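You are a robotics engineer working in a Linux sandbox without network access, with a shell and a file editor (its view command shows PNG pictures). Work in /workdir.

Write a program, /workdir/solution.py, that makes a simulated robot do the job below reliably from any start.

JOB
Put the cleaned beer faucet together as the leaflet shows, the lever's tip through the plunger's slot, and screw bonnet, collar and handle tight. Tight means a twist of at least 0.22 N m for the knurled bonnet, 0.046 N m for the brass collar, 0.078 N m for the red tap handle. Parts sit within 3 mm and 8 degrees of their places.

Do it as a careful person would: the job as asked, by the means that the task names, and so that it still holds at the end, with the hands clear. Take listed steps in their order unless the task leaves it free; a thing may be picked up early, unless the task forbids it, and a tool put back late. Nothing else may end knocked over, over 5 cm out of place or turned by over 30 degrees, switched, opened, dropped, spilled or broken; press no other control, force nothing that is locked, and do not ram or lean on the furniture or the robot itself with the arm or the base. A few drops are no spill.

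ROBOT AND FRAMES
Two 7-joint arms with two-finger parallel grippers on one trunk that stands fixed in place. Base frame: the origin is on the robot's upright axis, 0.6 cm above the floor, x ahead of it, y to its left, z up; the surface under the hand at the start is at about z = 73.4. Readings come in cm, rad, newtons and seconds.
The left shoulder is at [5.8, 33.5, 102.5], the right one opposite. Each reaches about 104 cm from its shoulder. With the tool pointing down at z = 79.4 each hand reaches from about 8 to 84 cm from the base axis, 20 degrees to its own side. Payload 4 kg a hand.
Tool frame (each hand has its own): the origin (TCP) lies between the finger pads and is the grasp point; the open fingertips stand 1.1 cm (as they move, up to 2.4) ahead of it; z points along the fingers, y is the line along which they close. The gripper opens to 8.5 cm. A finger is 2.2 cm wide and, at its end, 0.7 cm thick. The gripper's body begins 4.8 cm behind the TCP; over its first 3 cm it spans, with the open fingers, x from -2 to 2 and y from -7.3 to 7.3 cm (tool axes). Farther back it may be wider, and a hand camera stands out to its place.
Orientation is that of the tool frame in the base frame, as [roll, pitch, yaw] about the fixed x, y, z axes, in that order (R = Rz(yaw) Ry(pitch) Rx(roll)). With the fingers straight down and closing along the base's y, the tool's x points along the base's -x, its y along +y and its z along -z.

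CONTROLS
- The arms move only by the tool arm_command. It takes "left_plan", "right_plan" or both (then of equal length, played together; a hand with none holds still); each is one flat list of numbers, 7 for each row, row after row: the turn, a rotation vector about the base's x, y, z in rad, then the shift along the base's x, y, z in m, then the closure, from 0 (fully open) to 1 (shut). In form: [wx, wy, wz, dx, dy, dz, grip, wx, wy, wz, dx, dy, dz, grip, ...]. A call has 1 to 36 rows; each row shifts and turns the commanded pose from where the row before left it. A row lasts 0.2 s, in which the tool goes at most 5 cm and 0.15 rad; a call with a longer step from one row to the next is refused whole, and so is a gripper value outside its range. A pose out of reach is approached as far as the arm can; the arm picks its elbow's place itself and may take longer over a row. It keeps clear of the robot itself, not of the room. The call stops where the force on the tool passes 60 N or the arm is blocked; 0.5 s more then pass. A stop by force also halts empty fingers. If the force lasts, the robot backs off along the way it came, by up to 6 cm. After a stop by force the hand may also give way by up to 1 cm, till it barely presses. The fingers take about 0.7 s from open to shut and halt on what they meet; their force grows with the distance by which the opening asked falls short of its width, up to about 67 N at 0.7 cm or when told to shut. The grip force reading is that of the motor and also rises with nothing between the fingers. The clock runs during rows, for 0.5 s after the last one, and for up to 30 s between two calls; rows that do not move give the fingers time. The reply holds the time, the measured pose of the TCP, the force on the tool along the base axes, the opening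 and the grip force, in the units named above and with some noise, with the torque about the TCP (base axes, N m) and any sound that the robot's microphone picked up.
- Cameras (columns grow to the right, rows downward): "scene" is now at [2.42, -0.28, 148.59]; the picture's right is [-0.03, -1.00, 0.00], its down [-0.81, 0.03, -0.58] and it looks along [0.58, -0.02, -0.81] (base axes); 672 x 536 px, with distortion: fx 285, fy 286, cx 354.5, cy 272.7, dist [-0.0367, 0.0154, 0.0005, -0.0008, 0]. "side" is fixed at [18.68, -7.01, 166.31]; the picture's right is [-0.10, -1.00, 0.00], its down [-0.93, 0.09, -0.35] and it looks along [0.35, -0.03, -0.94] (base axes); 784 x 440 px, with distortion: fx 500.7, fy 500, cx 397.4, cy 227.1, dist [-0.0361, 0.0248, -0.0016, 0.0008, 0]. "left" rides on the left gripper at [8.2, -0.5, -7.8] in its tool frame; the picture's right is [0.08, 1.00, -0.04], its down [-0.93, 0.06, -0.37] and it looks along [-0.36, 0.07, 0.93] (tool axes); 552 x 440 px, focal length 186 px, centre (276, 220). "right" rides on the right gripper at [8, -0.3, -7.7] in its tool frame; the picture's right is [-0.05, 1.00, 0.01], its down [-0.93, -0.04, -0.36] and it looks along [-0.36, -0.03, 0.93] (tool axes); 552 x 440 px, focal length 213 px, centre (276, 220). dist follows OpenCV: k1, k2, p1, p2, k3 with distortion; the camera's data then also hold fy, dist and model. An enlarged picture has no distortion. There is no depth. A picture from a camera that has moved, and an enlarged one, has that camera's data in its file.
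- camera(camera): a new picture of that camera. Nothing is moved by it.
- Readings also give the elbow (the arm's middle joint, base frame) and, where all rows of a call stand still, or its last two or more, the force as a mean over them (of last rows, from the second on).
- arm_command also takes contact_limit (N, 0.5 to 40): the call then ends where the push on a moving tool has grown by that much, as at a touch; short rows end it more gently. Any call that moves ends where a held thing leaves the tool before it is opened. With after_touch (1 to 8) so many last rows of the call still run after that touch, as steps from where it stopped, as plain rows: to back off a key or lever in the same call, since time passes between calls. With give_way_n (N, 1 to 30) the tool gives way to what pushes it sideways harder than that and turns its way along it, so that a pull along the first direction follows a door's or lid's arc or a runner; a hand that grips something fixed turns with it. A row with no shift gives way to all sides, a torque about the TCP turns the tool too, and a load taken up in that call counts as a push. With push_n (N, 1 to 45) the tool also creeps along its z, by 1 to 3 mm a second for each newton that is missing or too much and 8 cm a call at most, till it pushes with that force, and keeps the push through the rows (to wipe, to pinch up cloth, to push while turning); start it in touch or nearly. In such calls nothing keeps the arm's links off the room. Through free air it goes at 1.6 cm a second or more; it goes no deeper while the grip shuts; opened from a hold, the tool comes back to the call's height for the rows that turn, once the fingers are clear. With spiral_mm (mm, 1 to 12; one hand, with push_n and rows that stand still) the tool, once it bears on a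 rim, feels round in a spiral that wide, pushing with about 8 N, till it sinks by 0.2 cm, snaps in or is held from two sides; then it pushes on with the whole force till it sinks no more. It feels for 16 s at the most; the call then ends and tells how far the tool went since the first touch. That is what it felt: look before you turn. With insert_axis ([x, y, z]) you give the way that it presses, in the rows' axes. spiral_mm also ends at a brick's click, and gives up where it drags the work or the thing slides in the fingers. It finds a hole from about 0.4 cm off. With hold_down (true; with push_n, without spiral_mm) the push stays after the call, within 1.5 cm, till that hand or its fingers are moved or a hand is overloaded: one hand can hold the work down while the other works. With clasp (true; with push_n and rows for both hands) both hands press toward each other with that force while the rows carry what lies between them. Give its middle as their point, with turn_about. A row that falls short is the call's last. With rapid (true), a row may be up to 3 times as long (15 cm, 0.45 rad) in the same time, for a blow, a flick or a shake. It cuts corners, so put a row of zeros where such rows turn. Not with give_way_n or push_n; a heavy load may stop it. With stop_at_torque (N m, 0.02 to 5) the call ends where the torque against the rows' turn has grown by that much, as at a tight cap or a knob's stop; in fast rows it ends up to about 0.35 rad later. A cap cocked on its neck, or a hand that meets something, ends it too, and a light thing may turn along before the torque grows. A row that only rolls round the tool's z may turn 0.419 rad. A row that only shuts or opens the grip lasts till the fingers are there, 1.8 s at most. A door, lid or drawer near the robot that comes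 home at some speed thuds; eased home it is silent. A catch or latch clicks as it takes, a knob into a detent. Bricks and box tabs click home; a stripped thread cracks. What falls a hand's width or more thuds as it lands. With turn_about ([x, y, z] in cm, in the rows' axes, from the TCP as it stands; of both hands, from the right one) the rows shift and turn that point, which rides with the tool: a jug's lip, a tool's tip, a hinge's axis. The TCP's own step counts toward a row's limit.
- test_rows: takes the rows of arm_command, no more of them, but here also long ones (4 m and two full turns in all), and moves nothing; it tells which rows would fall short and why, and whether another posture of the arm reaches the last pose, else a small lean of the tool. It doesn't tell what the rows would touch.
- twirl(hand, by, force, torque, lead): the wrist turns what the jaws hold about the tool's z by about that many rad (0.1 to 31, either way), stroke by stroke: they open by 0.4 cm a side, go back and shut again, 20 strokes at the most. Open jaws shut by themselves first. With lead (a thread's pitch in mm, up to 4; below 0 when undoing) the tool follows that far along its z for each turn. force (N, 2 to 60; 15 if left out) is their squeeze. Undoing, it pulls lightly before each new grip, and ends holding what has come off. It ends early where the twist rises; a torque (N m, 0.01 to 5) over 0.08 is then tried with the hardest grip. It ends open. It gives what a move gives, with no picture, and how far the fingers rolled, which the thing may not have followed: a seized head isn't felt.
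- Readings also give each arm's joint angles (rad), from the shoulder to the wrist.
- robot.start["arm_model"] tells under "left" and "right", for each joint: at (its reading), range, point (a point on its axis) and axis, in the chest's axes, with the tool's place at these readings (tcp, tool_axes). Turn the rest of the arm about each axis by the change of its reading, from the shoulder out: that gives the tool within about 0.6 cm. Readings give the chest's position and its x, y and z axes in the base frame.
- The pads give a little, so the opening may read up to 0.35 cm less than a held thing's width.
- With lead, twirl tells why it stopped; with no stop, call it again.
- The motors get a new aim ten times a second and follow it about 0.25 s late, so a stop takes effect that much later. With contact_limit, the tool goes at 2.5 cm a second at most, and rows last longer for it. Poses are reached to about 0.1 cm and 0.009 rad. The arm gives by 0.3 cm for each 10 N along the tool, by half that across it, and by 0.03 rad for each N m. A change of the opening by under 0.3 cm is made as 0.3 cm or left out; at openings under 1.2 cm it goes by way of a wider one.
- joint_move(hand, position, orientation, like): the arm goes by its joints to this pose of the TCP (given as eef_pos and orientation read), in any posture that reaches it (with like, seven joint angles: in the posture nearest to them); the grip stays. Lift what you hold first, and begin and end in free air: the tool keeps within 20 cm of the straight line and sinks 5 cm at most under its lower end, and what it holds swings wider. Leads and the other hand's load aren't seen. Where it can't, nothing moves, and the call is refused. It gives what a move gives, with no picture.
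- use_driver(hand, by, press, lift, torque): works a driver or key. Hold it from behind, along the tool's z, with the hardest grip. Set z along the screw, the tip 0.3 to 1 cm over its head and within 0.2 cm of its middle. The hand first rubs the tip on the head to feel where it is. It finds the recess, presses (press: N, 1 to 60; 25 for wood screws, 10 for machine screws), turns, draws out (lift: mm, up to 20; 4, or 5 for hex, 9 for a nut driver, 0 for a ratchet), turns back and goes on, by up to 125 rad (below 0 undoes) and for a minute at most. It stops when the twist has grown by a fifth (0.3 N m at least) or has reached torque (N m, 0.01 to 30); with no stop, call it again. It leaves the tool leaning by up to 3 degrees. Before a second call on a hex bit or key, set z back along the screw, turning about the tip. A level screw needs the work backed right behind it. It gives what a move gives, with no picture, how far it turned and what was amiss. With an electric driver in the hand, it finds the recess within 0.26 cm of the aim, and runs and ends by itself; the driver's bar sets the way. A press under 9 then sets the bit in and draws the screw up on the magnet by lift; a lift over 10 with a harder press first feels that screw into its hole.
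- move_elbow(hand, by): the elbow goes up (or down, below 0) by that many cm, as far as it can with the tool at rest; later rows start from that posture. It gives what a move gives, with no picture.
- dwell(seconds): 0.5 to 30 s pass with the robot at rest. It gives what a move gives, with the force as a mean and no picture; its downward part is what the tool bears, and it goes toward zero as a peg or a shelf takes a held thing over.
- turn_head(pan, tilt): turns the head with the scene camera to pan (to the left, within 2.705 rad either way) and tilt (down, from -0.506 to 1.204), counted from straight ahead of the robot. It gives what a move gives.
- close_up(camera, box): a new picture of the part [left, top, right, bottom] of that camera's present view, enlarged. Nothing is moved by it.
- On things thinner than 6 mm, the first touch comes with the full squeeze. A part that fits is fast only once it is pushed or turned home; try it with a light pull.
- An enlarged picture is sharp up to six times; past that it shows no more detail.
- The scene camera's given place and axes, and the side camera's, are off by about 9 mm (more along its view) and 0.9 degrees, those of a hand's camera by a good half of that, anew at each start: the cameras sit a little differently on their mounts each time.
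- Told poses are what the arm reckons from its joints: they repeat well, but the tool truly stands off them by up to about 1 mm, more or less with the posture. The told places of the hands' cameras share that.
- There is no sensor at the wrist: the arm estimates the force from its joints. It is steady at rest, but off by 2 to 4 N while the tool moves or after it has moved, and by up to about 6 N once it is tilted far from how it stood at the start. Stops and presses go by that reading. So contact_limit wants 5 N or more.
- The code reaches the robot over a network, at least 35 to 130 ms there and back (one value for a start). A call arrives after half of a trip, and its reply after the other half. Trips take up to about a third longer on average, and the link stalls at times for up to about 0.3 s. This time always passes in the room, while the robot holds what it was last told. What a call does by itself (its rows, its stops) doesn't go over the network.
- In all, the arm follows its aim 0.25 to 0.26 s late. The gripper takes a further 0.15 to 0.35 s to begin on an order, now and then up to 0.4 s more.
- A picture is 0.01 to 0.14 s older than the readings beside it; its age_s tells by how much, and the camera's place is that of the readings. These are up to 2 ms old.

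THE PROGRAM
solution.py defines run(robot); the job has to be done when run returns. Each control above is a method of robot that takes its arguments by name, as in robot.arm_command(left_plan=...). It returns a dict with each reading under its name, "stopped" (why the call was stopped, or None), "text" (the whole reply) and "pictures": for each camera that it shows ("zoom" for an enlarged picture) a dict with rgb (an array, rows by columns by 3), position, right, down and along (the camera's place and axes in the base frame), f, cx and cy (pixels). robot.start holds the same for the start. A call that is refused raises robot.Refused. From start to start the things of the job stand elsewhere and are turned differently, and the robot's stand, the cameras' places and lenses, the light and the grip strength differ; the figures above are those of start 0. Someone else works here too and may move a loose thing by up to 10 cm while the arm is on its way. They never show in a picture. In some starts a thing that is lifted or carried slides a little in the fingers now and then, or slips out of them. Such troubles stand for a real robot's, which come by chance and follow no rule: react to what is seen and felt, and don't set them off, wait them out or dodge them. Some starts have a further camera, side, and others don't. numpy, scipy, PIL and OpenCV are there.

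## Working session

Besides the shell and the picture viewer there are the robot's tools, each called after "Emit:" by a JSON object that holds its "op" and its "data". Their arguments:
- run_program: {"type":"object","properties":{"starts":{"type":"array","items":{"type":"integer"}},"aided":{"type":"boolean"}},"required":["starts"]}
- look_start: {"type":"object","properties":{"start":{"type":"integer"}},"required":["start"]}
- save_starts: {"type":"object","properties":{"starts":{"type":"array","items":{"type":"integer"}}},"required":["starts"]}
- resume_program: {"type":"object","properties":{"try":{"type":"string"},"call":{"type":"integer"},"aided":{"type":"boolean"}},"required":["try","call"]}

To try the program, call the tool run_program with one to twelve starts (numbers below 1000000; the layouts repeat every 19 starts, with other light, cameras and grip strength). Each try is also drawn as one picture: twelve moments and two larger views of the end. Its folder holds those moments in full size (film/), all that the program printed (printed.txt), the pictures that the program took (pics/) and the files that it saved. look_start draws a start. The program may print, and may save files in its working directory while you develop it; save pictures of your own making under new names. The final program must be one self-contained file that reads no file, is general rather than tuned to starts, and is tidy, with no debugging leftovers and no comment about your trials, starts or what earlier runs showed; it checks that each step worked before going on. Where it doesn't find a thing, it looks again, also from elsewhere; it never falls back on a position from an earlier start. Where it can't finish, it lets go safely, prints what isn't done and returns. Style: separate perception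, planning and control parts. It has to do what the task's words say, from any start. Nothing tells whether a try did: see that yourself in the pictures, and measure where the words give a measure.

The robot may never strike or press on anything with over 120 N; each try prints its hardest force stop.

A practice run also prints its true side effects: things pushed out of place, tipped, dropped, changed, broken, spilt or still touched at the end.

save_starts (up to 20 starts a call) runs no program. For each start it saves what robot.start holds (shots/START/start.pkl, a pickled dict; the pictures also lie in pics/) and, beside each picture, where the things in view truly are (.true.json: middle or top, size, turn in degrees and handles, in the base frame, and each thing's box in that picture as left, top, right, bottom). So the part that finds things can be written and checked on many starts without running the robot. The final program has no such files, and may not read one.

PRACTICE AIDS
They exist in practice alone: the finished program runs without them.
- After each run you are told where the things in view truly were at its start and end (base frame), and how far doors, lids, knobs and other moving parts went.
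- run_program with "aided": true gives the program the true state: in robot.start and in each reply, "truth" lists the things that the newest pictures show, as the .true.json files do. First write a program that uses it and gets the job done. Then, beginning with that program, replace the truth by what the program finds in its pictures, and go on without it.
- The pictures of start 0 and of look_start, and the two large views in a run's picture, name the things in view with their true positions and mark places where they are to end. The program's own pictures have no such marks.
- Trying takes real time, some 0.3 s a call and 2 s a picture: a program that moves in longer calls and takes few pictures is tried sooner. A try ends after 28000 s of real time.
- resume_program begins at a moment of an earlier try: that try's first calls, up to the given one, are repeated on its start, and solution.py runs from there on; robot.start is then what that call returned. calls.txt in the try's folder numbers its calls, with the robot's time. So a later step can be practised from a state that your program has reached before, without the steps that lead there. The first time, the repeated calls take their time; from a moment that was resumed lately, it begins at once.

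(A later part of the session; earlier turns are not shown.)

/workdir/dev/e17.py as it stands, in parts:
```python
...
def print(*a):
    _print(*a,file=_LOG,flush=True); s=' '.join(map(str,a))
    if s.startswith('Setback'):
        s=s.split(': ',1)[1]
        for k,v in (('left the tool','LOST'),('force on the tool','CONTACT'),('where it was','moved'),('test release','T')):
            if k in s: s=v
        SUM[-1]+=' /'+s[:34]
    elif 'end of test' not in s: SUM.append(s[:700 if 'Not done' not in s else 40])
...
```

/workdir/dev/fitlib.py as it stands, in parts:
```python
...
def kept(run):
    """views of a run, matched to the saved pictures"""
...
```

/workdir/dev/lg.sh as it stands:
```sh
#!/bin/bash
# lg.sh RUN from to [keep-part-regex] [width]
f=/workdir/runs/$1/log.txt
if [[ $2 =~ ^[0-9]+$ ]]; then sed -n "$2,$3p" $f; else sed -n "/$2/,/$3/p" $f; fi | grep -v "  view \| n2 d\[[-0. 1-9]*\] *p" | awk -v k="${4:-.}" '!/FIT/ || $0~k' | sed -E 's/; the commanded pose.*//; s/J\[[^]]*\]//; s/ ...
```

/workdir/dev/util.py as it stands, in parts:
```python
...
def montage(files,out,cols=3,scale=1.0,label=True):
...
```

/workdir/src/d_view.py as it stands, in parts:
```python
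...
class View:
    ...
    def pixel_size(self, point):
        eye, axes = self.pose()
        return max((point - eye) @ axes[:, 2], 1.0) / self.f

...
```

```bash
cd /workdir; dev/lg.sh 044_start137 715 770 'lever|held' 210 | tail -42; echo ......; dev/lg.sh 044_start137 915 1010 'lever|held' 210
```

```text
 FIT lever [33.71 8.17 75.11] z [0.91 -0.06 0.40] sup0.33 0.33 1.0 ERR[-26.38 2.04 0.51]
 FIT lever [63.23 2.50 77.38] z [-0.11 0.97 -0.2] sup0.56 0.56 1.0 ERR[-0.37 -0.07 0.7]
 FIT lever [57.06 -2.35 74.74] z [0. 0. 1.] sup0.26 0.26 0.93 ERR[-6.13 -8.25 2.16]
 FIT lever [80.33 -6.60 74.74] z [0. 0. 1.] sup0.40 0.4 1.0 ERR[17.13 -12.51 2.16]
 FIT lever [80.19 -11.36 75.72] z [0.07 0.99 -0.07] sup0.37 0.37 1.0 ERR[17.24 -13.87 -0.54]
 FIT lever [41.79 17.33 77.38] z [-0.93 0.12 -0.33] sup0.41 0.41 1.0 ERR[-24.59 11.87 0.24]
 FIT lever [40.16 17.45 77.83] z [-0.90 0.10 -0.40] sup0.39 0.39 1.0 ERR[-26.14 11.91 0.45]
 FIT lever [64.05 2.57 76.49] z [-0.25 0.96 -0.06] sup0.62 0.62 1.0 ERR[-0.02 -0.03 0.28]
 FIT lever [60.18 10.78 77.38] z [0.61 -0.71 -0.33] sup0.36 0.36 1.0 ERR[-0.93 2.43 0.25]
 FIT lever [80.34 28.36 75.72] z [0.08 -0.99 -0.07] sup0.57 0.57 1.0 ERR[17.41 19.07 -0.54]
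 FIT lever [78.01 27.49 78.02] z [0.44 -0.78 -0.43] sup0.51 0.51 1.0 ERR[16.33 18.91 0.54]
 FIT lever [39.46 31.80 75.72] z [0.17 0.98 -0.07] sup0.36 0.36 1.0 ERR[-23.14 29.26 -0.54]
 FIT lever [39.48 31.78 75.72] z [0.17 0.98 -0.08] sup0.32 0.32 1.0 ERR[-23.14 29.24 -0.55]
 FIT lever [55.16 31.21 75.72] z [0.01 0.99 -0.07] sup0.30 0.3 1.0 ERR[-8. 28.72 -0.54]
 FIT lever [54.54 31.27 76.49] z [0.11 0.97 -0.19] sup0.29 0.29 1.0 ERR[-8.25 28.7 -0.18]
 FIT lever [78.42 27.76 77.38] z [0.37 -0.86 -0.33] sup0.48 0.48 1.0 ERR[16.51 18.91 0.25]
 FIT lever [80.13 29.13 75.72] z [0.26 0.96 -0.07] sup0.36 0.36 1.0 ERR[17.83 26.52 -0.54]
 FIT lever [64.09 2.60 76.46] z [-0.25 0.96 -0.05] sup0.65 0.65 1.0 ERR[0.01 -0. 0.26]
 TRUE lever ([63.2, 5.9, 76.0], -163.0, 91, [74.9, 77.1])
## pick lever cpu 840
 plan lever seats 6.34 left [-0.64 -0.17 0. 1.83] proper_holds 0.94
 [1218.3] l n16 d[22.51 -49.49 -10.5] p[62.62 8.42 89.52] lean[-0.64 -0.17] yaw1.84 f[-0.4 3.4 -0.4] w1.92 g0.1 
 FIT lever [64.05 2.72 76.46] z [-0.26 0.96 -0.05] sup0.65 0.65 1.0 ERR[-0.05 0.11 0.26]
 FIT lever [64.06 2.72 76.45] z [-0.26 0.96 -0.04] sup0.57 0.57 1.0 ERR[-0.04 0.11 0.3]
 [1224.4] l n3 d[-0.08 0.11 -7.22] cl12 p[62.55 8.65 82.37] lean[-0.64 -0.17] yaw1.84 f[1.6 3. 0.8] w1.92 g0.1 
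 FIT lever [64.12 2.74 76.46] z [-0.28 0.95 -0.05] sup0.54 0.54 1.0 ERR[-0.03 0.11 0.26]
 FIT lever [64.12 2.73 76.43] z [-0.28 0.95 -0.05] sup0.50 0.5 1.0 ERR[-0.03 0.11 0.26]
 [1228.0] l n10 d[-0.08 0.17 -3.96] cl10 p[62.48 8.81 78.32] lean[-0.64 -0.18] yaw1.85 f[0. 1.7 2.3] w1.92 g0.0 
 [1232.3] l n4 d[0. 0. 0.] {'push_n': 4} p[62.42 8.59 78.14] lean[-0.64 -0.18] yaw1.85 f[-0. 1.8 1.] w1.92 g0.0 
 [1234.6] l n4 d[0. 0. 0.] {'push_n': 4} p[62.43 8.59 78.14] lean[-0.64 -0.18] yaw1.85 f[0.2 2.3 4.] w0.91 g31.6 
 TRUE lever ([63.2, 5.9, 76.0], -163.0, 91, [74.9, 77.1])
 [1236.1] l n4 d[0. 0. 1.2] cl20 p[62.42 8.59 79.28] lean[-0.64 -0.18] yaw1.85 f[-0.3 2.3 -0.9] w0.43 g0.1 stopped in row 4 (left hand): the held thing left the tool
Setback with the lever: stopped in row 4 (left hand): the held thing left the tool
## recover lever cpu 846
 [1237.4] l n3 d[0. 0. 0.] p[62.42 8.59 79.27] lean[-0.64 -0.18] yaw1.85 f[-0.3 2.3 -0.9] w1.97 g0.2 
 [1238.8] l n4 d[0.03 0.01 4.19] p[62.41 8.6 83.45] lean[-0.64 -0.18] yaw1.85 f[0.1 2.2 -1.5] w1.97 g0.0 
 [1243.2] l n15 d[-22.41 49.4 10.49] p[39.97 58.03 100.01] lean[-0.00 -0.00] yaw2.20 f[1.1 -0.1 -2.2] w1.97 g0.1 
......
 FIT lever [62.64 8.39 76.4] z [0.34 -0.93 -0.07] sup0.41 0.41 0.96 ERR[0.42 -1.21 0.33]
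 plan lever seats 6.05 left [-0.62 -0.22 0. 5.05] proper_holds 0.94
 [1499.0] l n5 d[-0.32 0.26 0.01] p[62.31 9.02 89.27] lean[-0.63 -0.22] yaw5.05 f[-0.7 1.7 0.2] w1.97 g0.0 
 FIT lever [64.40 3.42 75.89] z [-0.33 0.94 0.03] sup0.56 0.56 1.0 ERR[-0.13 0.25 0.2]
 FIT lever [64.39 3.43 75.88] z [-0.33 0.94 0.03] sup0.50 0.5 1.0 ERR[-0.14 0.25 0.2]
 [1503.2] l n3 d[0. 0.06 -7.22] cl12 p[62.29 9.07 82.09] lean[-0.63 -0.22] yaw5.05 f[0.1 3.7 1.1] w1.97 g0.1 
 FIT lever [64.29 3.51 75.69] z [-0.31 0.94 0.06] sup0.40 0.4 1.0 ERR[-0.19 0.35 0.13]
 FIT lever [64.31 3.47 75.89] z [-0.32 0.94 0.03] sup0.34 0.34 1.0 ERR[-0.18 0.31 0.2]
 [1506.7] l n10 d[-0.09 0.28 -3.95] cl10 p[62.28 9.4 78.06] lean[-0.63 -0.21] yaw5.04 f[-0.6 2.6 1.9] w1.97 g0.0 
 [1511.8] l n4 d[0. 0. 0.] {'push_n': 4} p[62.25 9.4 78.06] lean[-0.63 -0.21] yaw5.04 f[-0.2 2.4 1.3] w1.97 g0.0 
 [1513.6] l n4 d[0. 0. 0.] {'push_n': 4} p[62.36 9.33 78.05] lean[-0.63 -0.21] yaw5.04 f[-0.1 3.1 1.9] w0.96 g27.2 
 TRUE lever ([63.4, 6.3, 75.8], -161.0, 85, [74.7, 76.9])
 [1514.9] l n4 d[0. 0. 1.2] cl20 p[62.3 9.29 79.18] lean[-0.63 -0.21] yaw5.04 f[-1.2 1.4 -1.4] w0.96 g26.9 
## insert lever cpu 1057
 [1522.9] l n36 d[-3.08 -6.54 9.94] p[59.23 2.81 89.17] lean[-0.77 0.23] yaw1.60 f[0.5 2.8 -0.6] w0.96 g27.6 
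 [1525.2] l n9 d[-0.33 -0.7 5.99] p[58.92 2.1 95.19] lean[-0.78 0.27] yaw1.23 f[0.2 2.2 -1.5] w0.96 g27.9 
 [1526.4] l n3 d[3.77 -1.35 -1.] p[62.62 0.77 94.13] lean[-0.78 0.27] yaw1.23 f[-2. 2.8 0.3] w0.96 g26.9 
 FIT held was [-3.41 -0.01 5.72] z [0.74 0.00 -0.67] sup0.00 
 FIT held same [-3.41 -0.02 5.73] z [0.73 0.00 -0.67] sup0.36 
 FIT held other [-3.11 -0.01 6.64] z [0.65 0.00 -0.75] sup0.57 
 TRUE lever ([61.9, -1.2, 90.8], -21.0, 1, [87.4, 94.3])
 FIT lever [61.67 -1.85 87.34] z [0.04 0.11 0.99] sup0.00 ERR[-0.08 -0.28 -0.06]
 [1530.5] l n13 d[-5.2 -1.66 1.64] p[57.44 -0.92 95.9] lean[-0.64 -0.30] yaw2.02 f[0.1 2.4 -1.1] w0.96 g27.2 
 [1531.7] l n3 d[3.61 1.72 -1.] p[61.08 0.78 94.8] lean[-0.64 -0.30] yaw2.02 f[-1.3 2. -0.8] w0.96 g27.1 
 FIT held was [-3.11 -0.01 6.64] z [0.65 0.00 -0.75] sup0.57 
 FIT held same [-3.11 -0.00 6.64] z [0.65 0.00 -0.75] sup0.51 
 FIT held other [-3.14 -0.00 6.55] z [0.66 0.00 -0.75] sup0.54 
 FIT held was [-3.11 -0.01 6.64] z [0.65 0.00 -0.75] sup0.57 
 FIT held same [-3.11 -0.01 6.63] z [0.65 0.00 -0.75] sup0.69 
 FIT held other [-2.84 -0.01 6.29] z [0.65 0.00 -0.75] sup0.76 
 TRUE lever ([61.8, -0.8, 91.3], 24.0, 6, [87.9, 94.8])
 FIT lever [61.88 -0.94 87.78] z [0.00 -0.00 1.] sup0.00 ERR[0.11 -0.17 -0.1]
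 [1534.3] l n2 d[-0.05 0.01 -2.04] cl12 p[60.98 0.82 92.82] lean[-0.64 -0.31] yaw2.01 f[-0.5 2.9 -0.5] w0.96 g27.2 
 [1539.2] l n23 d[0. 0. -4.21] cl8 p[61.13 0.88 90.3] lean[-0.65 -0.31] yaw2.02 f[-1.8 1.7 1.1] w0.96 g27.8 stopped in row 12 (left hand): CONTACT
 at [-0.04 0.08 0.84]
 [1556.4] l n3 d[0. 0. 0.] {'push_n': 8, 'spiral_mm': 3, 'insert_axis': [-0.0, -0.0, -1.0]} p[61.05 0.64 89.52] lean[-0.66 -0.32] yaw2.00 f[-0.9 2.4 7.4] w0.91 g28.0 the left tool went since the first touch: [-
 at [0.27 -0.01 0.09]
 at [0.27 -0.01 0.09]
 [1558.3] l n7 d[0.76 0.18 0.01] p[61.79 0.69 89.48] lean[-0.72 -0.05] yaw1.61 f[-2.9 3.4 7.2] w0.91 g28.2 
 [1559.5] l n3 d[-0.3 -0.03 -0.01] p[61.51 0.66 89.45] lean[-0.71 -0.16] yaw1.77 f[0.1 2.5 7.4] w0.91 g28.4 
 [1561.4] l n3 d[0. 0. 0.] p[61.5 0.67 89.45] lean[-0.72 -0.15] yaw1.76 f[0.4 2.9 0.1] w1.92 g0.2 
 [1562.8] l n4 d[-0.06 -0.13 4.12] p[61.38 0.65 93.16] lean[-0.71 -0.15] yaw1.78 f[-0.5 2.1 -1.] w1.92 g0.0 
 TRUE lever ([61.9, -1.2, 86.5], -3.0, 3, [83.1, 90.0])
 FIT lever [61.94 -0.96 85.33] z [-0.00 -0.00 1.] sup0.35 0.35 1.0 ERR[0.03 0.23 2.25]
 FIT lever [61.94 -0.97 82.49] z [-0.00 -0.01 1.] sup0.31 0.31 1.0 ERR[0.02 0.19 -0.59]
Setback with the lever: it isn't seen to sit right.
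## recover lever cpu 1059
 [1565.3] l n3 d[0. 0. 0.] p[61.43 0.62 93.56] lean[-0.71 -0.16] yaw1.76 f[-0.5 1.3 -1.7] w1.92 g0.0 
 [1566.6] l n4 d[-0.08 -0.05 4.11] p[61.35 0.59 97.7] lean[-0.71 -0.16] yaw1.76 f[-0.8 2.3 -2.] w1.92 g0.1 
 [1567.5] l n1 d[-0.02 -0.02 -0.06] p[61.32 0.59 97.6] lean[-0.71 -0.15] yaw1.76 f[-0.5 2.1 -1.2] w1.92 g0.1 
 [1570.3] l {'position': [40.0, 58.0, 100.0], 'orientation': [3.14, 0.0, -0.94], 'like': [-0.6, 0.35, 0.0, 1.65, 0.0, 1.15, 1.55]} p[39.92 58.03 100.05] lean[-0.00 -0.] yaw2.19 f[1.1 -0.5 -1.9] w1.92 g0.0 
 [1574.6] r n18 d[21.95 57.04 -6.96] p[62.06 -0.78 92.89] lean[0.00 -0.00] yaw-1.59 f[3.1 2.8 -1.3] w4.03 g0.0 
 TRUE lever ([61.9, -1.2, 86.5], -3.0, 3, [83.1, 90.0])
 FIT lever [62.04 -1.06 83.50] z [-0.01 -0.00 1.] sup0.32 0.32 1.0 ERR[0.11 0.11 0.42]
 FIT lever [62.04 -1.06 82.32] z [-0.00 -0.00 1.] sup0.25 0.25 1.0 ERR[0.13 0.13 -0.76]
 [1576.4] r n4 d[-6. -0. 0.] p[56.01 -0.87 92.94] lean[0.00 -0.00] yaw-1.59 f[2.1 3.3 -1.3] w4.03 g0.1 
 TRUE lever ([61.9, -1.2, 86.5], -3.0, 3, [83.1, 90.0])
 FIT lever [62.06 -1.06 83.11] z [-0.00 0.00 1.] sup0.17 0.17 1.0 ERR[0.15 0.14 0.03]
 FIT lever [62.06 -1.06 82.52] z [0. -0.00 1.] sup0.10 0.1 1.0 ERR[0.17 0.14 -0.56]
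 [1577.5] r n1 d[0.06 0.09 0.02] p[56.14 -0.74 92.9] lean[0.00 -0.00] yaw-1.59 f[2.1 1.6 -1.6] w4.03 g0.0 
 [1581.4] r n16 d[-16.01 -57.13 6.94] p[40.04 -57.91 99.79] lean[0.00 -0.00] yaw-2.19 f[3.9 3.1 -0.7] w4.03 g0.1 
## stock cpu 1060
```

```bash
cd /workdir; dev/lg.sh 044_start130 572 592 'lever|held' 200; echo ...; sed -n 728,750p runs/044_start130/log.txt | cut -c1-260
```

```text
 FIT lever [50.62 -31.34 75.41] z [0.70 0.70 -0.07] sup0.74 0.74 0.86 ERR[0.05 -0.11 -0.03]
 FIT lever [50.62 -31.36 75.38] z [0.69 0.71 -0.06] sup0.64 0.64 0.85 ERR[0.03 -0.1 -0.01]
 FIT lever [50.62 -31.34 75.41] z [0.70 0.70 -0.07] sup0.74 0.74 0.86 ERR[0.05 -0.11 -0.03]
 TRUE lever ([52.8, -29.0, 75.2], 177.0, 94, [74.2, 76.2])
## pick lever cpu 490
 plan lever lying_room 14.62 right [0. 0. 0. -2.35] makeshift_holds 1.38
 [809.7] r n11 d[11.9 27.93 -11.72] p[52. -29.85 88.15] lean[-0. -0.00] yaw-2.35 f[-1. 1.3 -0.1] w2.36 g0.0 
 FIT lever [50.41 -31.23 75.41] z [0.7 0.71 -0.07] sup0.38 0.38 0.73 ERR[-0.17 0.01 -0.03]
 FIT lever [50.63 -31.01 76.96] z [0.66 0.67 -0.33] sup0.37 0.37 0.67 ERR[-0.08 0.11 0.7]
 FIT lever [50.51 -31.32 75.41] z [0.68 0.72 -0.07] sup0.44 0.44 0.75 ERR[-0.12 -0.03 -0.03]
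 FIT lever [50.53 -31.35 75.41] z [0.67 0.73 -0.07] sup0.41 0.41 0.76 ERR[-0.11 -0.05 -0.04]
 [821.6] r n3 d[-0.15 0.06 -7.06] cl12 p[51.89 -29.88 81.1] lean[0. -0.00] yaw-2.32 f[0.2 0.8 0.7] w2.36 g0.1 
 FIT lever [50.54 -31.35 75.41] z [0.68 0.72 -0.07] sup0.37 0.37 0.6 ERR[-0.1 -0.06 -0.03]
 FIT lever [50.55 -31.35 75.47] z [0.68 0.72 -0.09] sup0.33 0.33 0.59 ERR[-0.09 -0.06 -0.01]
Setback with the lever: the ball lever isn't where it was.
## recover lever cpu 503
 [825.3] r n3 d[0. 0. 0.] p[51.9 -29.88 81.12] lean[0. -0.00] yaw-2.32 f[0.2 0.8 0.7] w2.36 g0.0 
 [826.6] r n4 d[0.14 0.14 4.1] p[52.08 -29.62 85.21] lean[0. -0.00] yaw-2.32 f[0.3 1.3 0.4] w2.36 g0.1 
...
    TRUE ball lever ([52.8, -29.0, 75.2], 177.0, 94, [74.2, 76.2])
## pick ball lever cpu 714
    plan ball lever seats 5.686896318037499 right [-0.065  0.686  0.    -3.047] proper_holds 0.872440481112946
  [1078.6] r n13 d[ 12.25  -5.93 -11.55]  p[ 52.23 -63.93  88.46] lean[-0.079  0.67 ] yaw-3.046 f[0.1 1.1 0.9] w1.88 g0.0 J[-0.3  1.3  0.5  0.4 -0.1  2.   0.7] 
    view 149 right
    FIT ball lever [ 46.824 -64.304  74.852] x [ 0.18  0.05 -0.98] z [0.938 0.292 0.189] s0.991 sup0.24 0.24 0.96 [0.77 0.73 0.74]  ERR[ -3.01 -34.38   0.25]
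    FIT ball lever [ 45.289 -64.406  75.413] x [-0.08 -0.01 -1.  ] z [ 0.982  0.17  -0.078] s0.991 sup0.22 0.22 1.0 [0.72 0.67 0.7 ]  ERR[ -4.4  -34.87  -0.03]
    FIT ball lever [ 43.104 -70.731  74.699] x [ 0.87 -0.03  0.49] z [-0.491 -0.133  0.861] s0.991 sup0.33 0.33 0.66 [1.17 0.96 0.79]  ERR[-11.25 -42.15   2.22]
    FIT ball lever [ 45.611 -65.605  78.148] x [ 0.35  0.41 -0.84] z [-0.627 -0.568 -0.533] s0.991 sup0.30 0.3 1.0 [0.53 0.51 0.55]  ERR[ -9.17 -38.4    1.26]
Setback with the ball lever: the ball lever isn't where it was.
## recover ball lever cpu 724
  [1089.3] r n3 d[0. 0. 0.]  p[ 52.23 -63.93  88.46] lean[-0.077  0.67 ] yaw-3.046 f[0.2 1.1 0.9] w1.88 g0.1  
  [1090.4] r n4 d[-0.03  0.05  4.21]  p[ 52.31 -63.92  91.43] lean[-0.096  0.645] yaw-3.042 f[-0.3  1.6  0.7] w1.88 g0.1  right hand out of reach, approached as far as the arm can: row 3 (row 3: joint 6 at its end (1 is at the shoulder); short by 1.3 cm and 0.
  [1091.2] r n2 d[-0.09  0.04  1.23]  p[ 52.1  -63.82  91.81] lean[-0.095  0.647] yaw-3.043 f[ 0.8  1.9 -0.8] w1.88 g0.0  right hand out of reach, approached as far as the arm can: row 1 (row 1: joint 6 at its end (1 is at the shoulder); short by 0.8 cm and 0.
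  [1092.7] r n4 d[ 0.15 -0.11 -3.36]  p[ 52.18 -63.94  88.45] lean[-0.077  0.668] yaw-3.034 f[ 0.9  0.8 -0.4] w1.88 g0.1  
Setback with the ball lever: the right hand fell short of its goal.
## recover ball lever cpu 724
  [1093.8] r n3 d[0. 0. 0.]  p[ 52.18 -63.95  88.47] lean[-0.079  0.667] yaw-3.032 f[ 0.9  0.7 -0.5] w1.88 g0.1  
  [1094.8] r n4 d[-0.08 -0.    4.22]  p[ 52.25 -64.03  90.76] lean[-0.09  0.65] yaw-3.028 f[0.  2.2 1.6] w1.88 g0.1  right hand out of reach, approached as far as the arm can: row 2 (row 2: joint 6 at its end (1 is at the shoulder); short by 0.5 cm and 0.017 r
  [1095.8] r n3 d[-0.07  0.1   1.91]  p[ 52.14 -63.95  91.61] lean[-0.097  0.644] yaw-3.031 f[0.2 1.9 1. ] w1.88 g0.1  right hand out of reach, approached as far as the arm can: row 2 (row 2: joint 6 at its end (1 is at the shoulder); short by 1.0 cm and 0.017
  [1097.2] r n4 d[ 0.11  0.02 -3.16]  p[ 52.21 -63.87  88.49] lean[-0.071  0.67 ] yaw-3.042 f[1.  1.5 1.1] w1.88 g0.0  
Setback with the ball lever: the right hand fell short of its goal.
## recover ball lever cpu 724
```

```bash
cd /workdir; cat dev/w.py; sed -n 576,589p runs/044_start130/log.txt | grep -n view; python3 dev/w.py 1 044_start130:580 044_start130:587
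```

```text
# w.py scale RUN:line ... : the last view before each log line
exec(open('/workdir/dev/fitlib.py').read())
k=float(sys.argv[1]); ims=[]; C={}
for a in sys.argv[2:]:
    r,n=a.split(':'); L=open(f'/workdir/runs/{r}/log.txt').read().split('\n')[:int(n)]
    i=int([l for l in L if l.startswith('    view ')][-1].split()[1])
    if r not in C: C[r]=kept(r)
    ims.append(C[r][i].rgb[:, :][:440*2]); print(a,i)
ims=[cv2.resize(m,(552,440),interpolation=cv2.INTER_AREA) for m in ims]
montage(ims,'/workdir/tmp/a.png',cols=3,scale=k)
4:    view 110 right
10:    view 111 right
044_start130:580 110
044_start130:587 111
```

View /workdir/tmp/a.png

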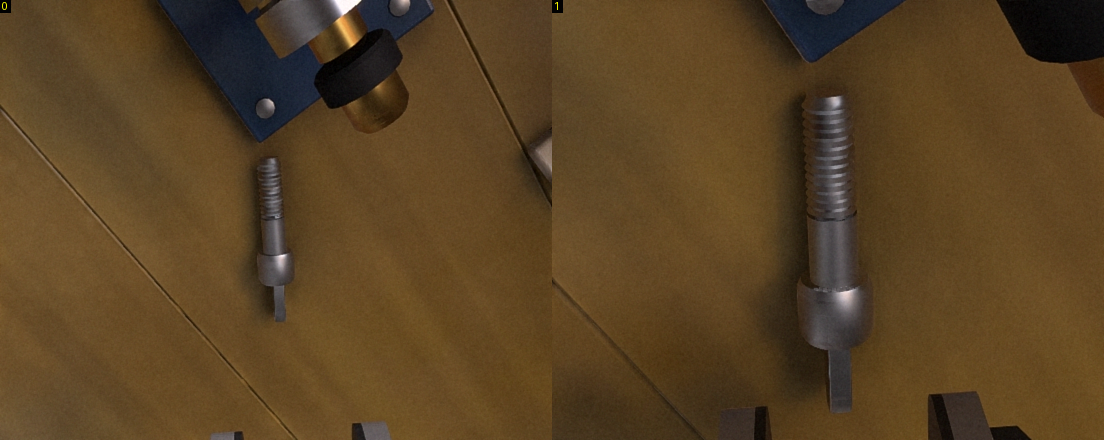

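```bash
cd /workdir; python3 dev/w.py 0.8 044_start137:981 044_start137:993 044_start137:1000; cat src/d_view.py src/e_fit.py
```

```text
044_start137:981 195
044_start137:993 196
044_start137:1000 197
# ======================================================================================
# Perception: pictures and outline fitting
# ======================================================================================

class Mount:
    """How a camera truly sits against its told pose: a shift and a turn in its own axes."""

    SPREAD = np.array([0.5, 0.5, 0.7, 0.01, 0.01, 0.01])

    def __init__(self, error=(0.0,) * 6):
        self.error = np.array(error)


class View:
    """One picture together with its camera."""

    def __init__(self, picture, mount):
        self.rgb, self.mount = np.asarray(picture["rgb"], np.uint8), mount
        self.f, self.centre = picture["f"], np.array([picture["cx"], picture["cy"]]) - 0.5
        self.size = np.array(self.rgb.shape[1::-1])
        self.told_position = np.array(picture["position"], float)
        axes = np.column_stack([picture[name] for name in ("right", "down", "along")])
        self.told_axes = Rotation.from_matrix(axes).as_matrix()
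        self.tone = cv2.GaussianBlur(np.sqrt(self.rgb.astype(np.float32) + 10), (0, 0), 0.8)
        steps = np.linalg.norm(self.tone[::3, 2::3] - self.tone[::3, :-2:3], axis=2) / 2
        self.grain = max(float(np.median(steps)), 0.02)
        self.hand, self.load, self.edge_maps = None, None, {}

    @property
    def screens(self):
        return [body for body in (self.hand, self.load) if body]

    def from_tool(self):
        """The same picture with everything told in the frame of the tool that carries the camera."""
        view = copy.copy(self)
        view.told_position = self.hand.local(self.told_position)
        view.told_axes = self.hand.axes.T @ self.told_axes
        view.hand = Body(self.hand.solids, np.zeros(3))
        return view

    def mounted(self, error):
        view = copy.copy(self)
        view.mount = Mount(error)
        return view

    def pose(self, error=None):
        error = self.mount.error if error is None else error
        return self.told_position + self.told_axes @ error[:3], self.told_axes @ turn(error[3:])

    @property
    def eye(self):
        return self.pose()[0]

    def project(self, points, error=None):
        eye, axes = self.pose(error)
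        seen = (points - eye) @ axes
        return self.centre + self.f * seen[..., :2] / np.maximum(seen[..., 2:], 1e-3)

    def ray(self, pixels):
        offsets = (np.asarray(pixels, float) - self.centre) / self.f
        return unit(np.insert(offsets, 2, 1.0, axis=-1) @ self.pose()[1].T)

    def on_level(self, pixels, height):
        rays, eye = self.ray(pixels), self.eye
        return eye + rays * (height - eye[2]) / rays[..., 2:]

    def shows(self, pixels, margin=3):
        return ((pixels > margin) & (pixels < self.size - 1 - margin)).all(axis=-1)

    def pixel_size(self, point):
        eye, axes = self.pose()
        return max((point - eye) @ axes[:, 2], 1.0) / self.f

    def sample(self, image, pixels):
        return cv2.remap(image, pixels.astype(np.float32), None, cv2.INTER_LINEAR,
                         borderMode=cv2.BORDER_REPLICATE)

    def visible(self, body, screens):
        """Pixels all over what is to be seen of a body."""
        points = body.skins[0]
        for screen in (body, *screens, *self.screens):
            points = points[~screen.hides(points, self.eye)]
        pixels = self.project(points)
        return pixels[self.shows(pixels)]

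    def colours(self, body, screens):
        """The colours seen on a body, against the brightness of what lies round it."""
        pixels = self.visible(body, screens)
        if len(pixels) < 4:
            return np.zeros((0, 3))
        around = self.sample(self.tone, (3 * pixels - 2 * pixels.mean(axis=0))[None])[0] ** 2
        return self.sample(self.tone, pixels[None])[0] ** 2 / np.percentile(around[:, 1], 70)


class Trace:
    """A body's outline laid over a view, with the picture's edge strength across each point."""

    def __init__(self, body, view, reach, screens=(), gap=5.0):
        self.spacing = gap * view.pixel_size(body.position)
        local, tangents = body.outline(view.eye, self.spacing, [*screens, *view.screens])
        pixels = view.project(body.at(local))
        along = view.project(body.at(local + 0.01 * tangents)) - pixels
        shortening = np.linalg.norm(along, axis=1) * view.pixel_size(body.position) / 0.01
        keep = view.shows(pixels) & (shortening > 0.2)
        self.local, self.pixels, along = local[keep], pixels[keep], unit(along[keep])
        self.normals = along[:, ::-1] * [1, -1]
        self.offsets = np.arange(-reach, reach + 1.0)
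        self.strength = np.zeros((len(self.local), len(self.offsets)))
        if len(self.local):
            across = np.arange(-reach - 1, reach + 2.0)[:, None] * self.normals[:, None]
            lines = [view.sample(view.tone, (self.pixels + k * along)[:, None] + across)
                     for k in (-2, -1, 0, 1, 2)]
            mean = np.mean(lines, axis=0)
            slope = np.linalg.norm(mean[:, 2:] - mean[:, :-2], axis=2) / 2
            stray = np.linalg.norm(lines[4] + lines[3] - lines[1] - lines[0], axis=2)[:, 1:-1] / 6
            self.strength = np.maximum(slope - stray, 0) / view.grain

    def travel(self, body, view):
        """How many pixels each point goes across its edge, were the body and view as given."""
        return ((view.project(body.at(self.local)) - self.pixels) * self.normals).sum(axis=1)

    def nearest_edges(self, spread):
        """For each point, the offset in pixels of the likeliest edge, and a weight for it."""
        s = self.strength
        peaks = (s[:, 1:-1] >= s[:, :-2]) & (s[:, 1:-1] > s[:, 2:]) & (s[:, 1:-1] > 1.5)
        trust = peaks * s[:, 1:-1] ** 2 / (s[:, 1:-1] ** 2 + 16)
        rank = trust * s[:, 1:-1] ** 0.25 * np.exp(-0.5 * (self.offsets[1:-1] / spread) ** 2)
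        rows, best = np.arange(len(s)), rank.argmax(axis=1)
        left, middle, right = (s[rows, best + k] for k in range(3))
        fraction = 0.5 * (right - left) / np.maximum(2 * middle - left - right, 1e-6)
        return self.offsets[best + 1] + np.clip(fraction, -0.5, 0.5), trust[rows, best]


NARROW = 6, 4, 2.5, 1.5, 1.5  # how many pixels off an edge may be, from round to round
WIDE = 10, *NARROW


def adjust(sightings, count, spreads, play, screens=()):
    """Lay outlines on the pictures' edges.

    `sightings(state)` lists (body, view, camera error) for a state of `count` numbers that
    are each expected to lie within about one of zero. Each view may be off by `play` cm.
    Gives the best state and the share of the outlines that then lies on edges.
    """
    first = sightings(np.zeros(count))
    state = np.zeros(count + 2 * len(first))

    def placed(state):
        slips = play * state[count:].reshape(-1, 2)
        return [(body.moved(view.told_axes[:, :2] @ slip), view.mounted(error))
                for (body, view, error), slip in zip(sightings(state[:count]), slips)]

    for spread in spreads:
        traces = [Trace(body, view, int(2 * spread + 2), screens) for body, view in placed(state)]
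        offsets, trust = np.hstack([trace.nearest_edges(spread) for trace in traces])
        if len(offsets) < 12:
            return state[:count], 0.0
        slopes = np.column_stack([
            np.concatenate([trace.travel(*pair) for trace, pair in zip(traces, placed(state + nudge))])
            for nudge in 1e-3 * np.eye(len(state))]) / 1e-3
        step = np.zeros(len(state))
        for width in spread * np.array([1, 0.7, 0.5, 0.4, 0.4, 0.4]):
            weights = 0.1 * trust / (1 + ((offsets - slopes @ step) / width) ** 2) ** 2
            weights *= min(1, 4 / spread ** 2)
            normal = slopes.T @ (slopes * weights[:, None]) + np.eye(len(state))
            step = np.linalg.solve(normal, slopes.T @ (weights * offsets) - state)
        state += step
    return state[:count], float(np.mean(trust * (abs(offsets - slopes @ step) < 1.3)))


def fit(body, views, shift=0.3, spin=0.0, growth=0.0, screens=(), spreads=NARROW, play=0.02):
    """The body moved onto its outline in the views, by about the given shift, spin and growth."""
    def moved(state):
        return body.moved(state[:3] * shift, state[3:6] * spin, state[6] * growth)

    state, support = adjust(lambda state: [(moved(state), view, view.mount.error) for view in views],
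                            7, spreads, play, screens)
    found = moved(state)
    found.support = support
    return found


def weigh_anew(candidates, view, known):
    """Count only those edges for a candidate that the known bodies neither hide nor account for."""
    def places_and_bearings(trace):
        x, y = trace.normals.T
        return np.c_[trace.pixels / radius, x * x - y * y, 2 * x * y]

    radius = max(3.5, 0.13 / view.pixel_size(candidates[0].middle)) if candidates else 1
    accounted = KDTree(np.vstack([places_and_bearings(Trace(body, view, 1, known, gap=3)) for body in known]))
    for body in candidates:
        trace = Trace(body, view, 5, known)
        offsets, trust = trace.nearest_edges(1.5)
        own = accounted.query(places_and_bearings(trace))[0] > 1
        whole = len(body.outline(view.eye, trace.spacing)[0])
        body.support = float(trust[own & (abs(offsets) < 1.5)].sum() / max(own.sum(), whole / 2))


def calibrate(mount, pad_views):
    """Find how a hand camera sits from its pictures of the pads, given as (opening, view)."""
    def sightings(state):
        return [(Body([pad], Y * side * 0.02 * wider), view, mount.error + state[:6] * Mount.SPREAD)
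                for (opening, view), wider in zip(pad_views, state[6:])
                for pad, side in zip(pads(opening), (-1, 1))]

    pad_views = [(opening, view.from_tool()) for opening, view in pad_views]
    for _, view in pad_views:
        view.hand = None
    offsets = grid(0.08, (1.6, 1.6, 2.0))
    scores = sum(match(Body(pads(opening), np.zeros(3)), offsets, view, 0.08) for opening, view in pad_views)
    mount.error[:3] -= offsets[scores.argmax()] @ pad_views[0][1].told_axes
    state, support = adjust(sightings, 6 + len(pad_views), (6, 4, 3, 2, 1.5, 1.5), 0.002)
    mount.error += state[:6] * Mount.SPREAD
    return support


def register(view, seen, known):
    """Correct a camera's mount so that a body it has seen lies where it is known to be."""
    def sightings(state):
        return [(known, view, view.mount.error + 1.6 * state * Mount.SPREAD)]

    eye, axes = view.pose()
    miss = known.position - eye - (seen.position - eye) * known.scale / seen.scale
    swing = 0.6 * np.cross(known.position - eye, miss) / length(known.position - eye) ** 2
    view.mount.error += np.r_[(miss - np.cross(swing, known.position - eye)) @ axes, swing @ axes]
    state, _ = adjust(sightings, 6, NARROW, 0.002)
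    view.mount.error += 1.6 * state * Mount.SPREAD
```

View /workdir/tmp/a.png

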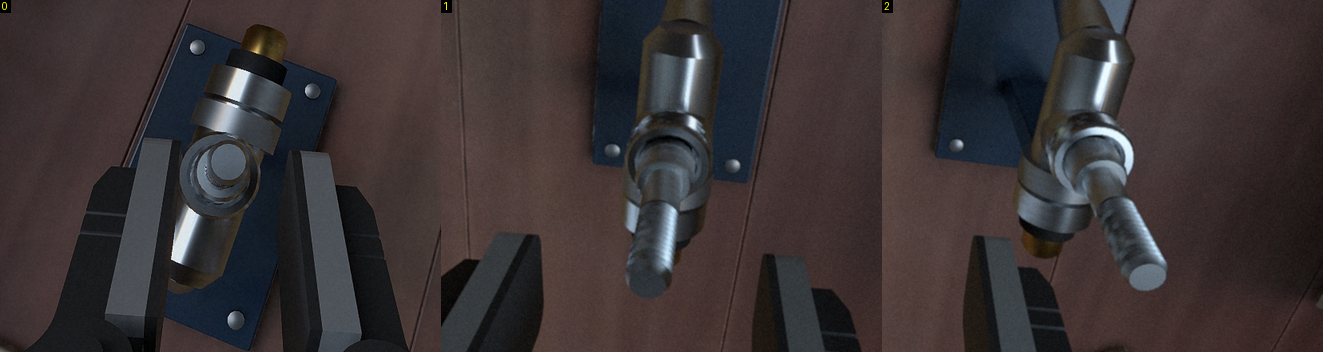

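```bash
cd /workdir; cat dev/fitlib.py; python3 - <<'E'
exec(open('/workdir/dev/fitlib.py').read())
K=kept('044_start137')
ims=[]
for i in (196,197):
    v=K[i]; print(v.rgb.shape, v.grain, v.pixel_size(np.array([61.9,-1.2,86.5])))
    ims.append(v.rgb[40:400,170:400])
montage(ims,'/workdir/tmp/a.png',cols=2,scale=2.2)
E
```

```text
import sys,pickle; sys.path.insert(0,'/workdir/dev')
import glob
for _f in sorted(glob.glob('/workdir/src/[a-z]_*.py')): exec(compile(open(_f).read(),_f,'exec'))
from util import montage, load
np.set_printoptions(precision=3, suppress=True, linewidth=200)
def overlay(view,bodies,screens=(),k=1,gap=4.0,crop=None):
    im=cv2.resize(view.rgb,None,fx=k,fy=k,interpolation=cv2.INTER_CUBIC)
    allp=[]
    for b in bodies:
        t=Trace(b,view,4,[x for x in list(bodies)+list(screens) if x is not b],gap)
        if not len(t.local): continue
        o,w=t.nearest_edges(2)
        for p,oo,ww in zip(t.pixels,o,w):
            q=(p+.5)*k-.5; allp.append(q)
            im[int(round(q[1])),int(round(q[0]))]=(0,255,0) if abs(oo)<1.2 and ww>.2 else (255,0,255)
            if k>1: cv2.circle(im,(int(round(q[0]*16)),int(round(q[1]*16))),12,(0,255,0) if abs(oo)<1.2 and ww>.2 else (255,0,255),-1,cv2.LINE_AA,4)
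    if crop and allp:
        allp=np.array(allp); a=np.maximum(allp.min(0)-crop,0).astype(int); b=(allp.max(0)+crop).astype(int); im=im[a[1]:b[1],a[0]:b[0]]
    return im
def genfit(make,x0,sig,spreads=(8,5,3,2,1.5,1.5),verbose=True):
    """make(x)-> list of (body,view,error,screens). Slow generic fit, shape may depend on x."""
    from scipy.spatial import cKDTree
    x=np.array(x0,float); sig=np.array(sig,float)
    for sp in spreads:
        items=make(x); tr=[]
        for b,v,e,sc in items:
            v.mount.error=e; t=Trace(b,v,int(2*sp+2),sc); tr.append((t,)+t.nearest_edges(sp))
        J=[]
        for i in range(len(x)):
            h=sig[i]*1e-3; x2=x.copy(); x2[i]+=h; col=[]
            for (b,v,e,sc),(t,o,w),(b0,_,e0,_) in zip(make(x2),tr,items):
                loc=t.local
                if b.solids is not b0.solids and len(loc):
                    v.mount.error=e0
                    if not hasattr(t,'idx'):
                        t.eye=b0.local(v.eye); t.sp=5*v.pixel_size(b0.position)
                        t.raw=[s.origin+s.edges((t.eye-s.origin)@s.axes,t.sp)[0]@s.axes.T for s in b0.solids if s.drawn]
                        t.idx=cKDTree(np.vstack(t.raw)).query(loc)[1]
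                    raw=[]
                    for s,s0,r0 in zip([s for s in b.solids if s.drawn],[s for s in b0.solids if s.drawn],t.raw):
                        same=np.array_equal(s.origin,s0.origin) and (np.array_equal(s.profile,s0.profile) if hasattr(s,'profile') else np.array_equal(s.corners,s0.corners))
                        r=r0 if same else s.origin+s.edges((t.eye-s.origin)@s.axes,t.sp)[0]@s.axes.T
                        raw.append(r if r.shape==r0.shape and np.abs(r-r0).max(initial=0)<50*h else r0)
                    loc=np.vstack(raw)[t.idx]
                col.append(((v.project(b.at(loc),e)-t.pixels)*t.normals).sum(1)/1e-3)
            J.append(np.concatenate(col))
        J=np.array(J).T; o=np.concatenate([a[1] for a in tr]); w=np.concatenate([a[2] for a in tr])
        d=np.zeros(len(x)); z=(x-x0)/sig
        for it in range(8):
            r=o-J@d; ww=w/(1+(r/(sp*.4))**2)**2*.1
            H=J.T@(J*ww[:,None])+np.eye(len(x)); d=np.linalg.solve(H,J.T@(ww*o)-z)
        x=x+d*sig; r=o-J@d
        if verbose: print(sp,'n',len(o),'inl',round(float((w*(abs(r)<1.2)).mean()),3),'rms',round(float(np.sqrt((ww*r*r).sum()/ww.sum())),3))
    for b,v,e,sc in make(x): v.mount.error=e
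    return x,np.sqrt(np.diag(np.linalg.inv(H)))*sig
class LazyView(View):
    def __init__(self): pass
    def __getattr__(self,name):
        if name.startswith('__') or 'rgb' in self.__dict__: raise AttributeError(name)
        from PIL import Image
        k=self.k; mt=Mount(); mt.error=k['e']; View.__init__(self,dict(k['pic'],rgb=np.array(Image.open(self.file).convert('RGB'))),mt)
        if k['side']!='scene': self.hand=Body(gripper(round(k['w'],1)),*(k.get('hand') or (k['p'],k['R'])))
        return getattr(self,name)
    def __copy__(self):
        self.rgb; v=LazyView(); v.__dict__.update(self.__dict__); return v
def kept(run):
    """views of a run, matched to the saved pictures"""
    import json
    d=glob.glob(f'/workdir/runs/{run}')[0]; K=pickle.load(open(d+'/kept.pkl','rb'))
    files=sorted(glob.glob(d+'/pics/*.png'),key=lambda f:int(f.split('/')[-1].split('_')[0]))
    meta=[json.load(open(f[:-4]+'.json')) for f in files]; out=[]; used=set()
    for i,k in enumerate(K):
        v=LazyView(); v.k=k; v.tag=k['tag']; v.side=k['side']; v.width=k['w']; v.number=i; v.truth=k['truth']; out.append(v)
        for j,(f,m) in enumerate(zip(files,meta)):
            if j not in used and m['f']==k['pic']['f'] and m['cx']==k['pic']['cx'] and m['cy']==k['pic']['cy'] and np.allclose(m['position'],k['pic']['position']) and m.get('age_s')==k['pic'].get('age_s'):
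                used.add(j); v.file=f; break
    return out
QUIET=[False]
def note(*a):
    if not QUIET[0]: print('   ',*a)
def show(name,b): note('FIT',name,b.position,'x',np.round(b.axes[:,0],2),'z',b.axis,'s%.3f sup%.2f'%(b.scale,b.support),*[np.round(x,2) for x in getattr(b,'detail',())]); return b
NAMED={p.name:p for p in PARTS}
def bench_of(v):
    s=v.k['state']; b=Bench(Body(FAUCET,*s['faucet'])); b.table=s['table']
    b.stands={k:Body(dict(board=BOARD,rest=REST,leaflet=LEAFLET)[k],*x) for k,x in s['stands'].items()}
    b.parts={NAMED[k]:Body(NAMED[k].solids,*x) for k,x in s['loose'].items()}; b.fitted={NAMED[k] for k in s['fitted']}
    if isinstance(s['fitted'],dict): b.parts.update({NAMED[k]:b.goal(NAMED[k],x) for k,x in s['fitted'].items()})
    return b
def part_of(v): return NAMED[v.tag.split(' ',1)[1]]
def held_of(v): return Body(part_of(v).solids,*v.k['state']['held']) if v.k['state']['held'] else None
(440, 552, 3) 0.08438439667224884 0.02030381993510156
(440, 552, 3) 0.0837017223238945 0.021772154768305546
```

View /workdir/tmp/a.png

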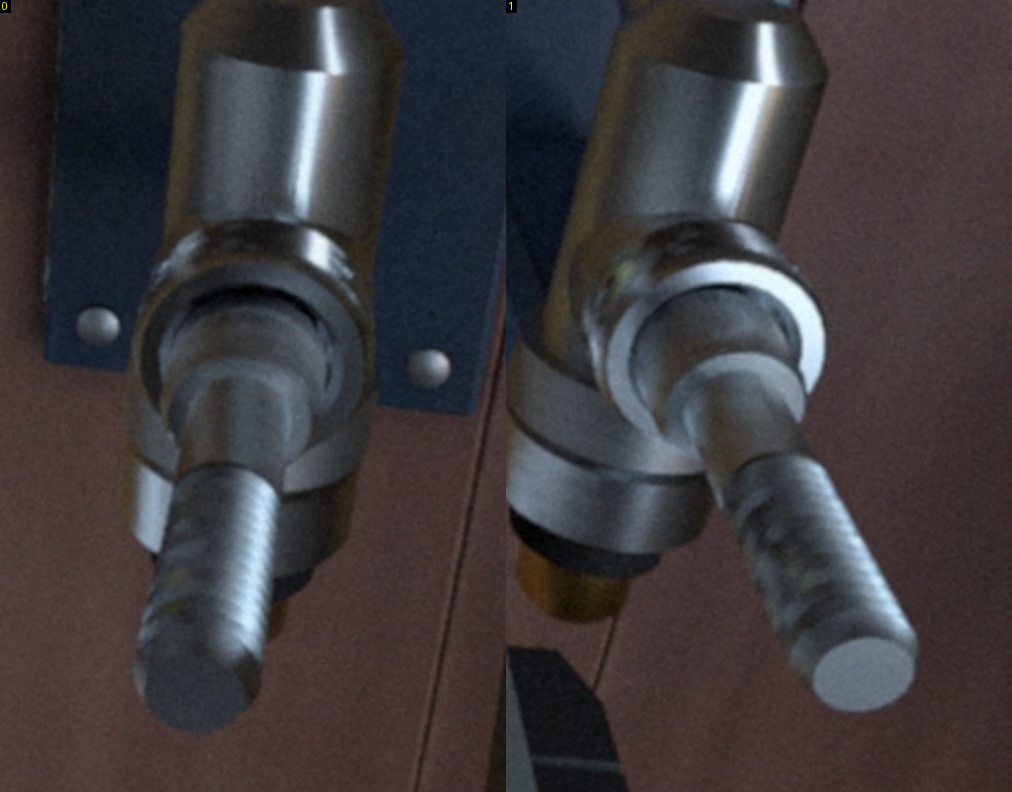

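```bash
cd /workdir; cat dev/ed.py; python3 - <<'E'
exec(open('dev/ed.py').read())
G='g_bench'; 
import inspect
E
sed -n 1,12p dev/t10.py
```

```text
def sub(f,a,b):
    s=open('/workdir/src/'+f).read(); assert s.count(a)==1,(f,a,s.count(a)); open('/workdir/src/'+f,'w').write(s.replace(a,b))
def between(f,a,b,new):
    s=open('/workdir/src/'+f).read(); i=s.index(a); j=s.index(b,i+1) if b else len(s); open('/workdir/src/'+f,'w').write(s[:i]+new+s[j:])
# review: along and support for the part that is there, and support for the next one, which isn't
exec(open('/workdir/dev/fitlib.py').read())
QUIET[0]=True; S=[]
_l=Bench._likeliest
def lk(self,part,c,view):
    _l(self,part,c,view); a=best_of(c); S[:]=a.support,self.along(part,a); return None
Bench._likeliest=lk
import collections; T=collections.defaultdict(list)
for r in [d.split('/')[-1] for p in sys.argv[2:] for d in sorted(glob.glob(f'/workdir/runs/{p}*'))]:
    V=kept(r)
    for i,part in enumerate(PARTS):
        vs=[v for v in V if v.tag in ('insert '+part.name,) and not v.k['state']['held']]
```

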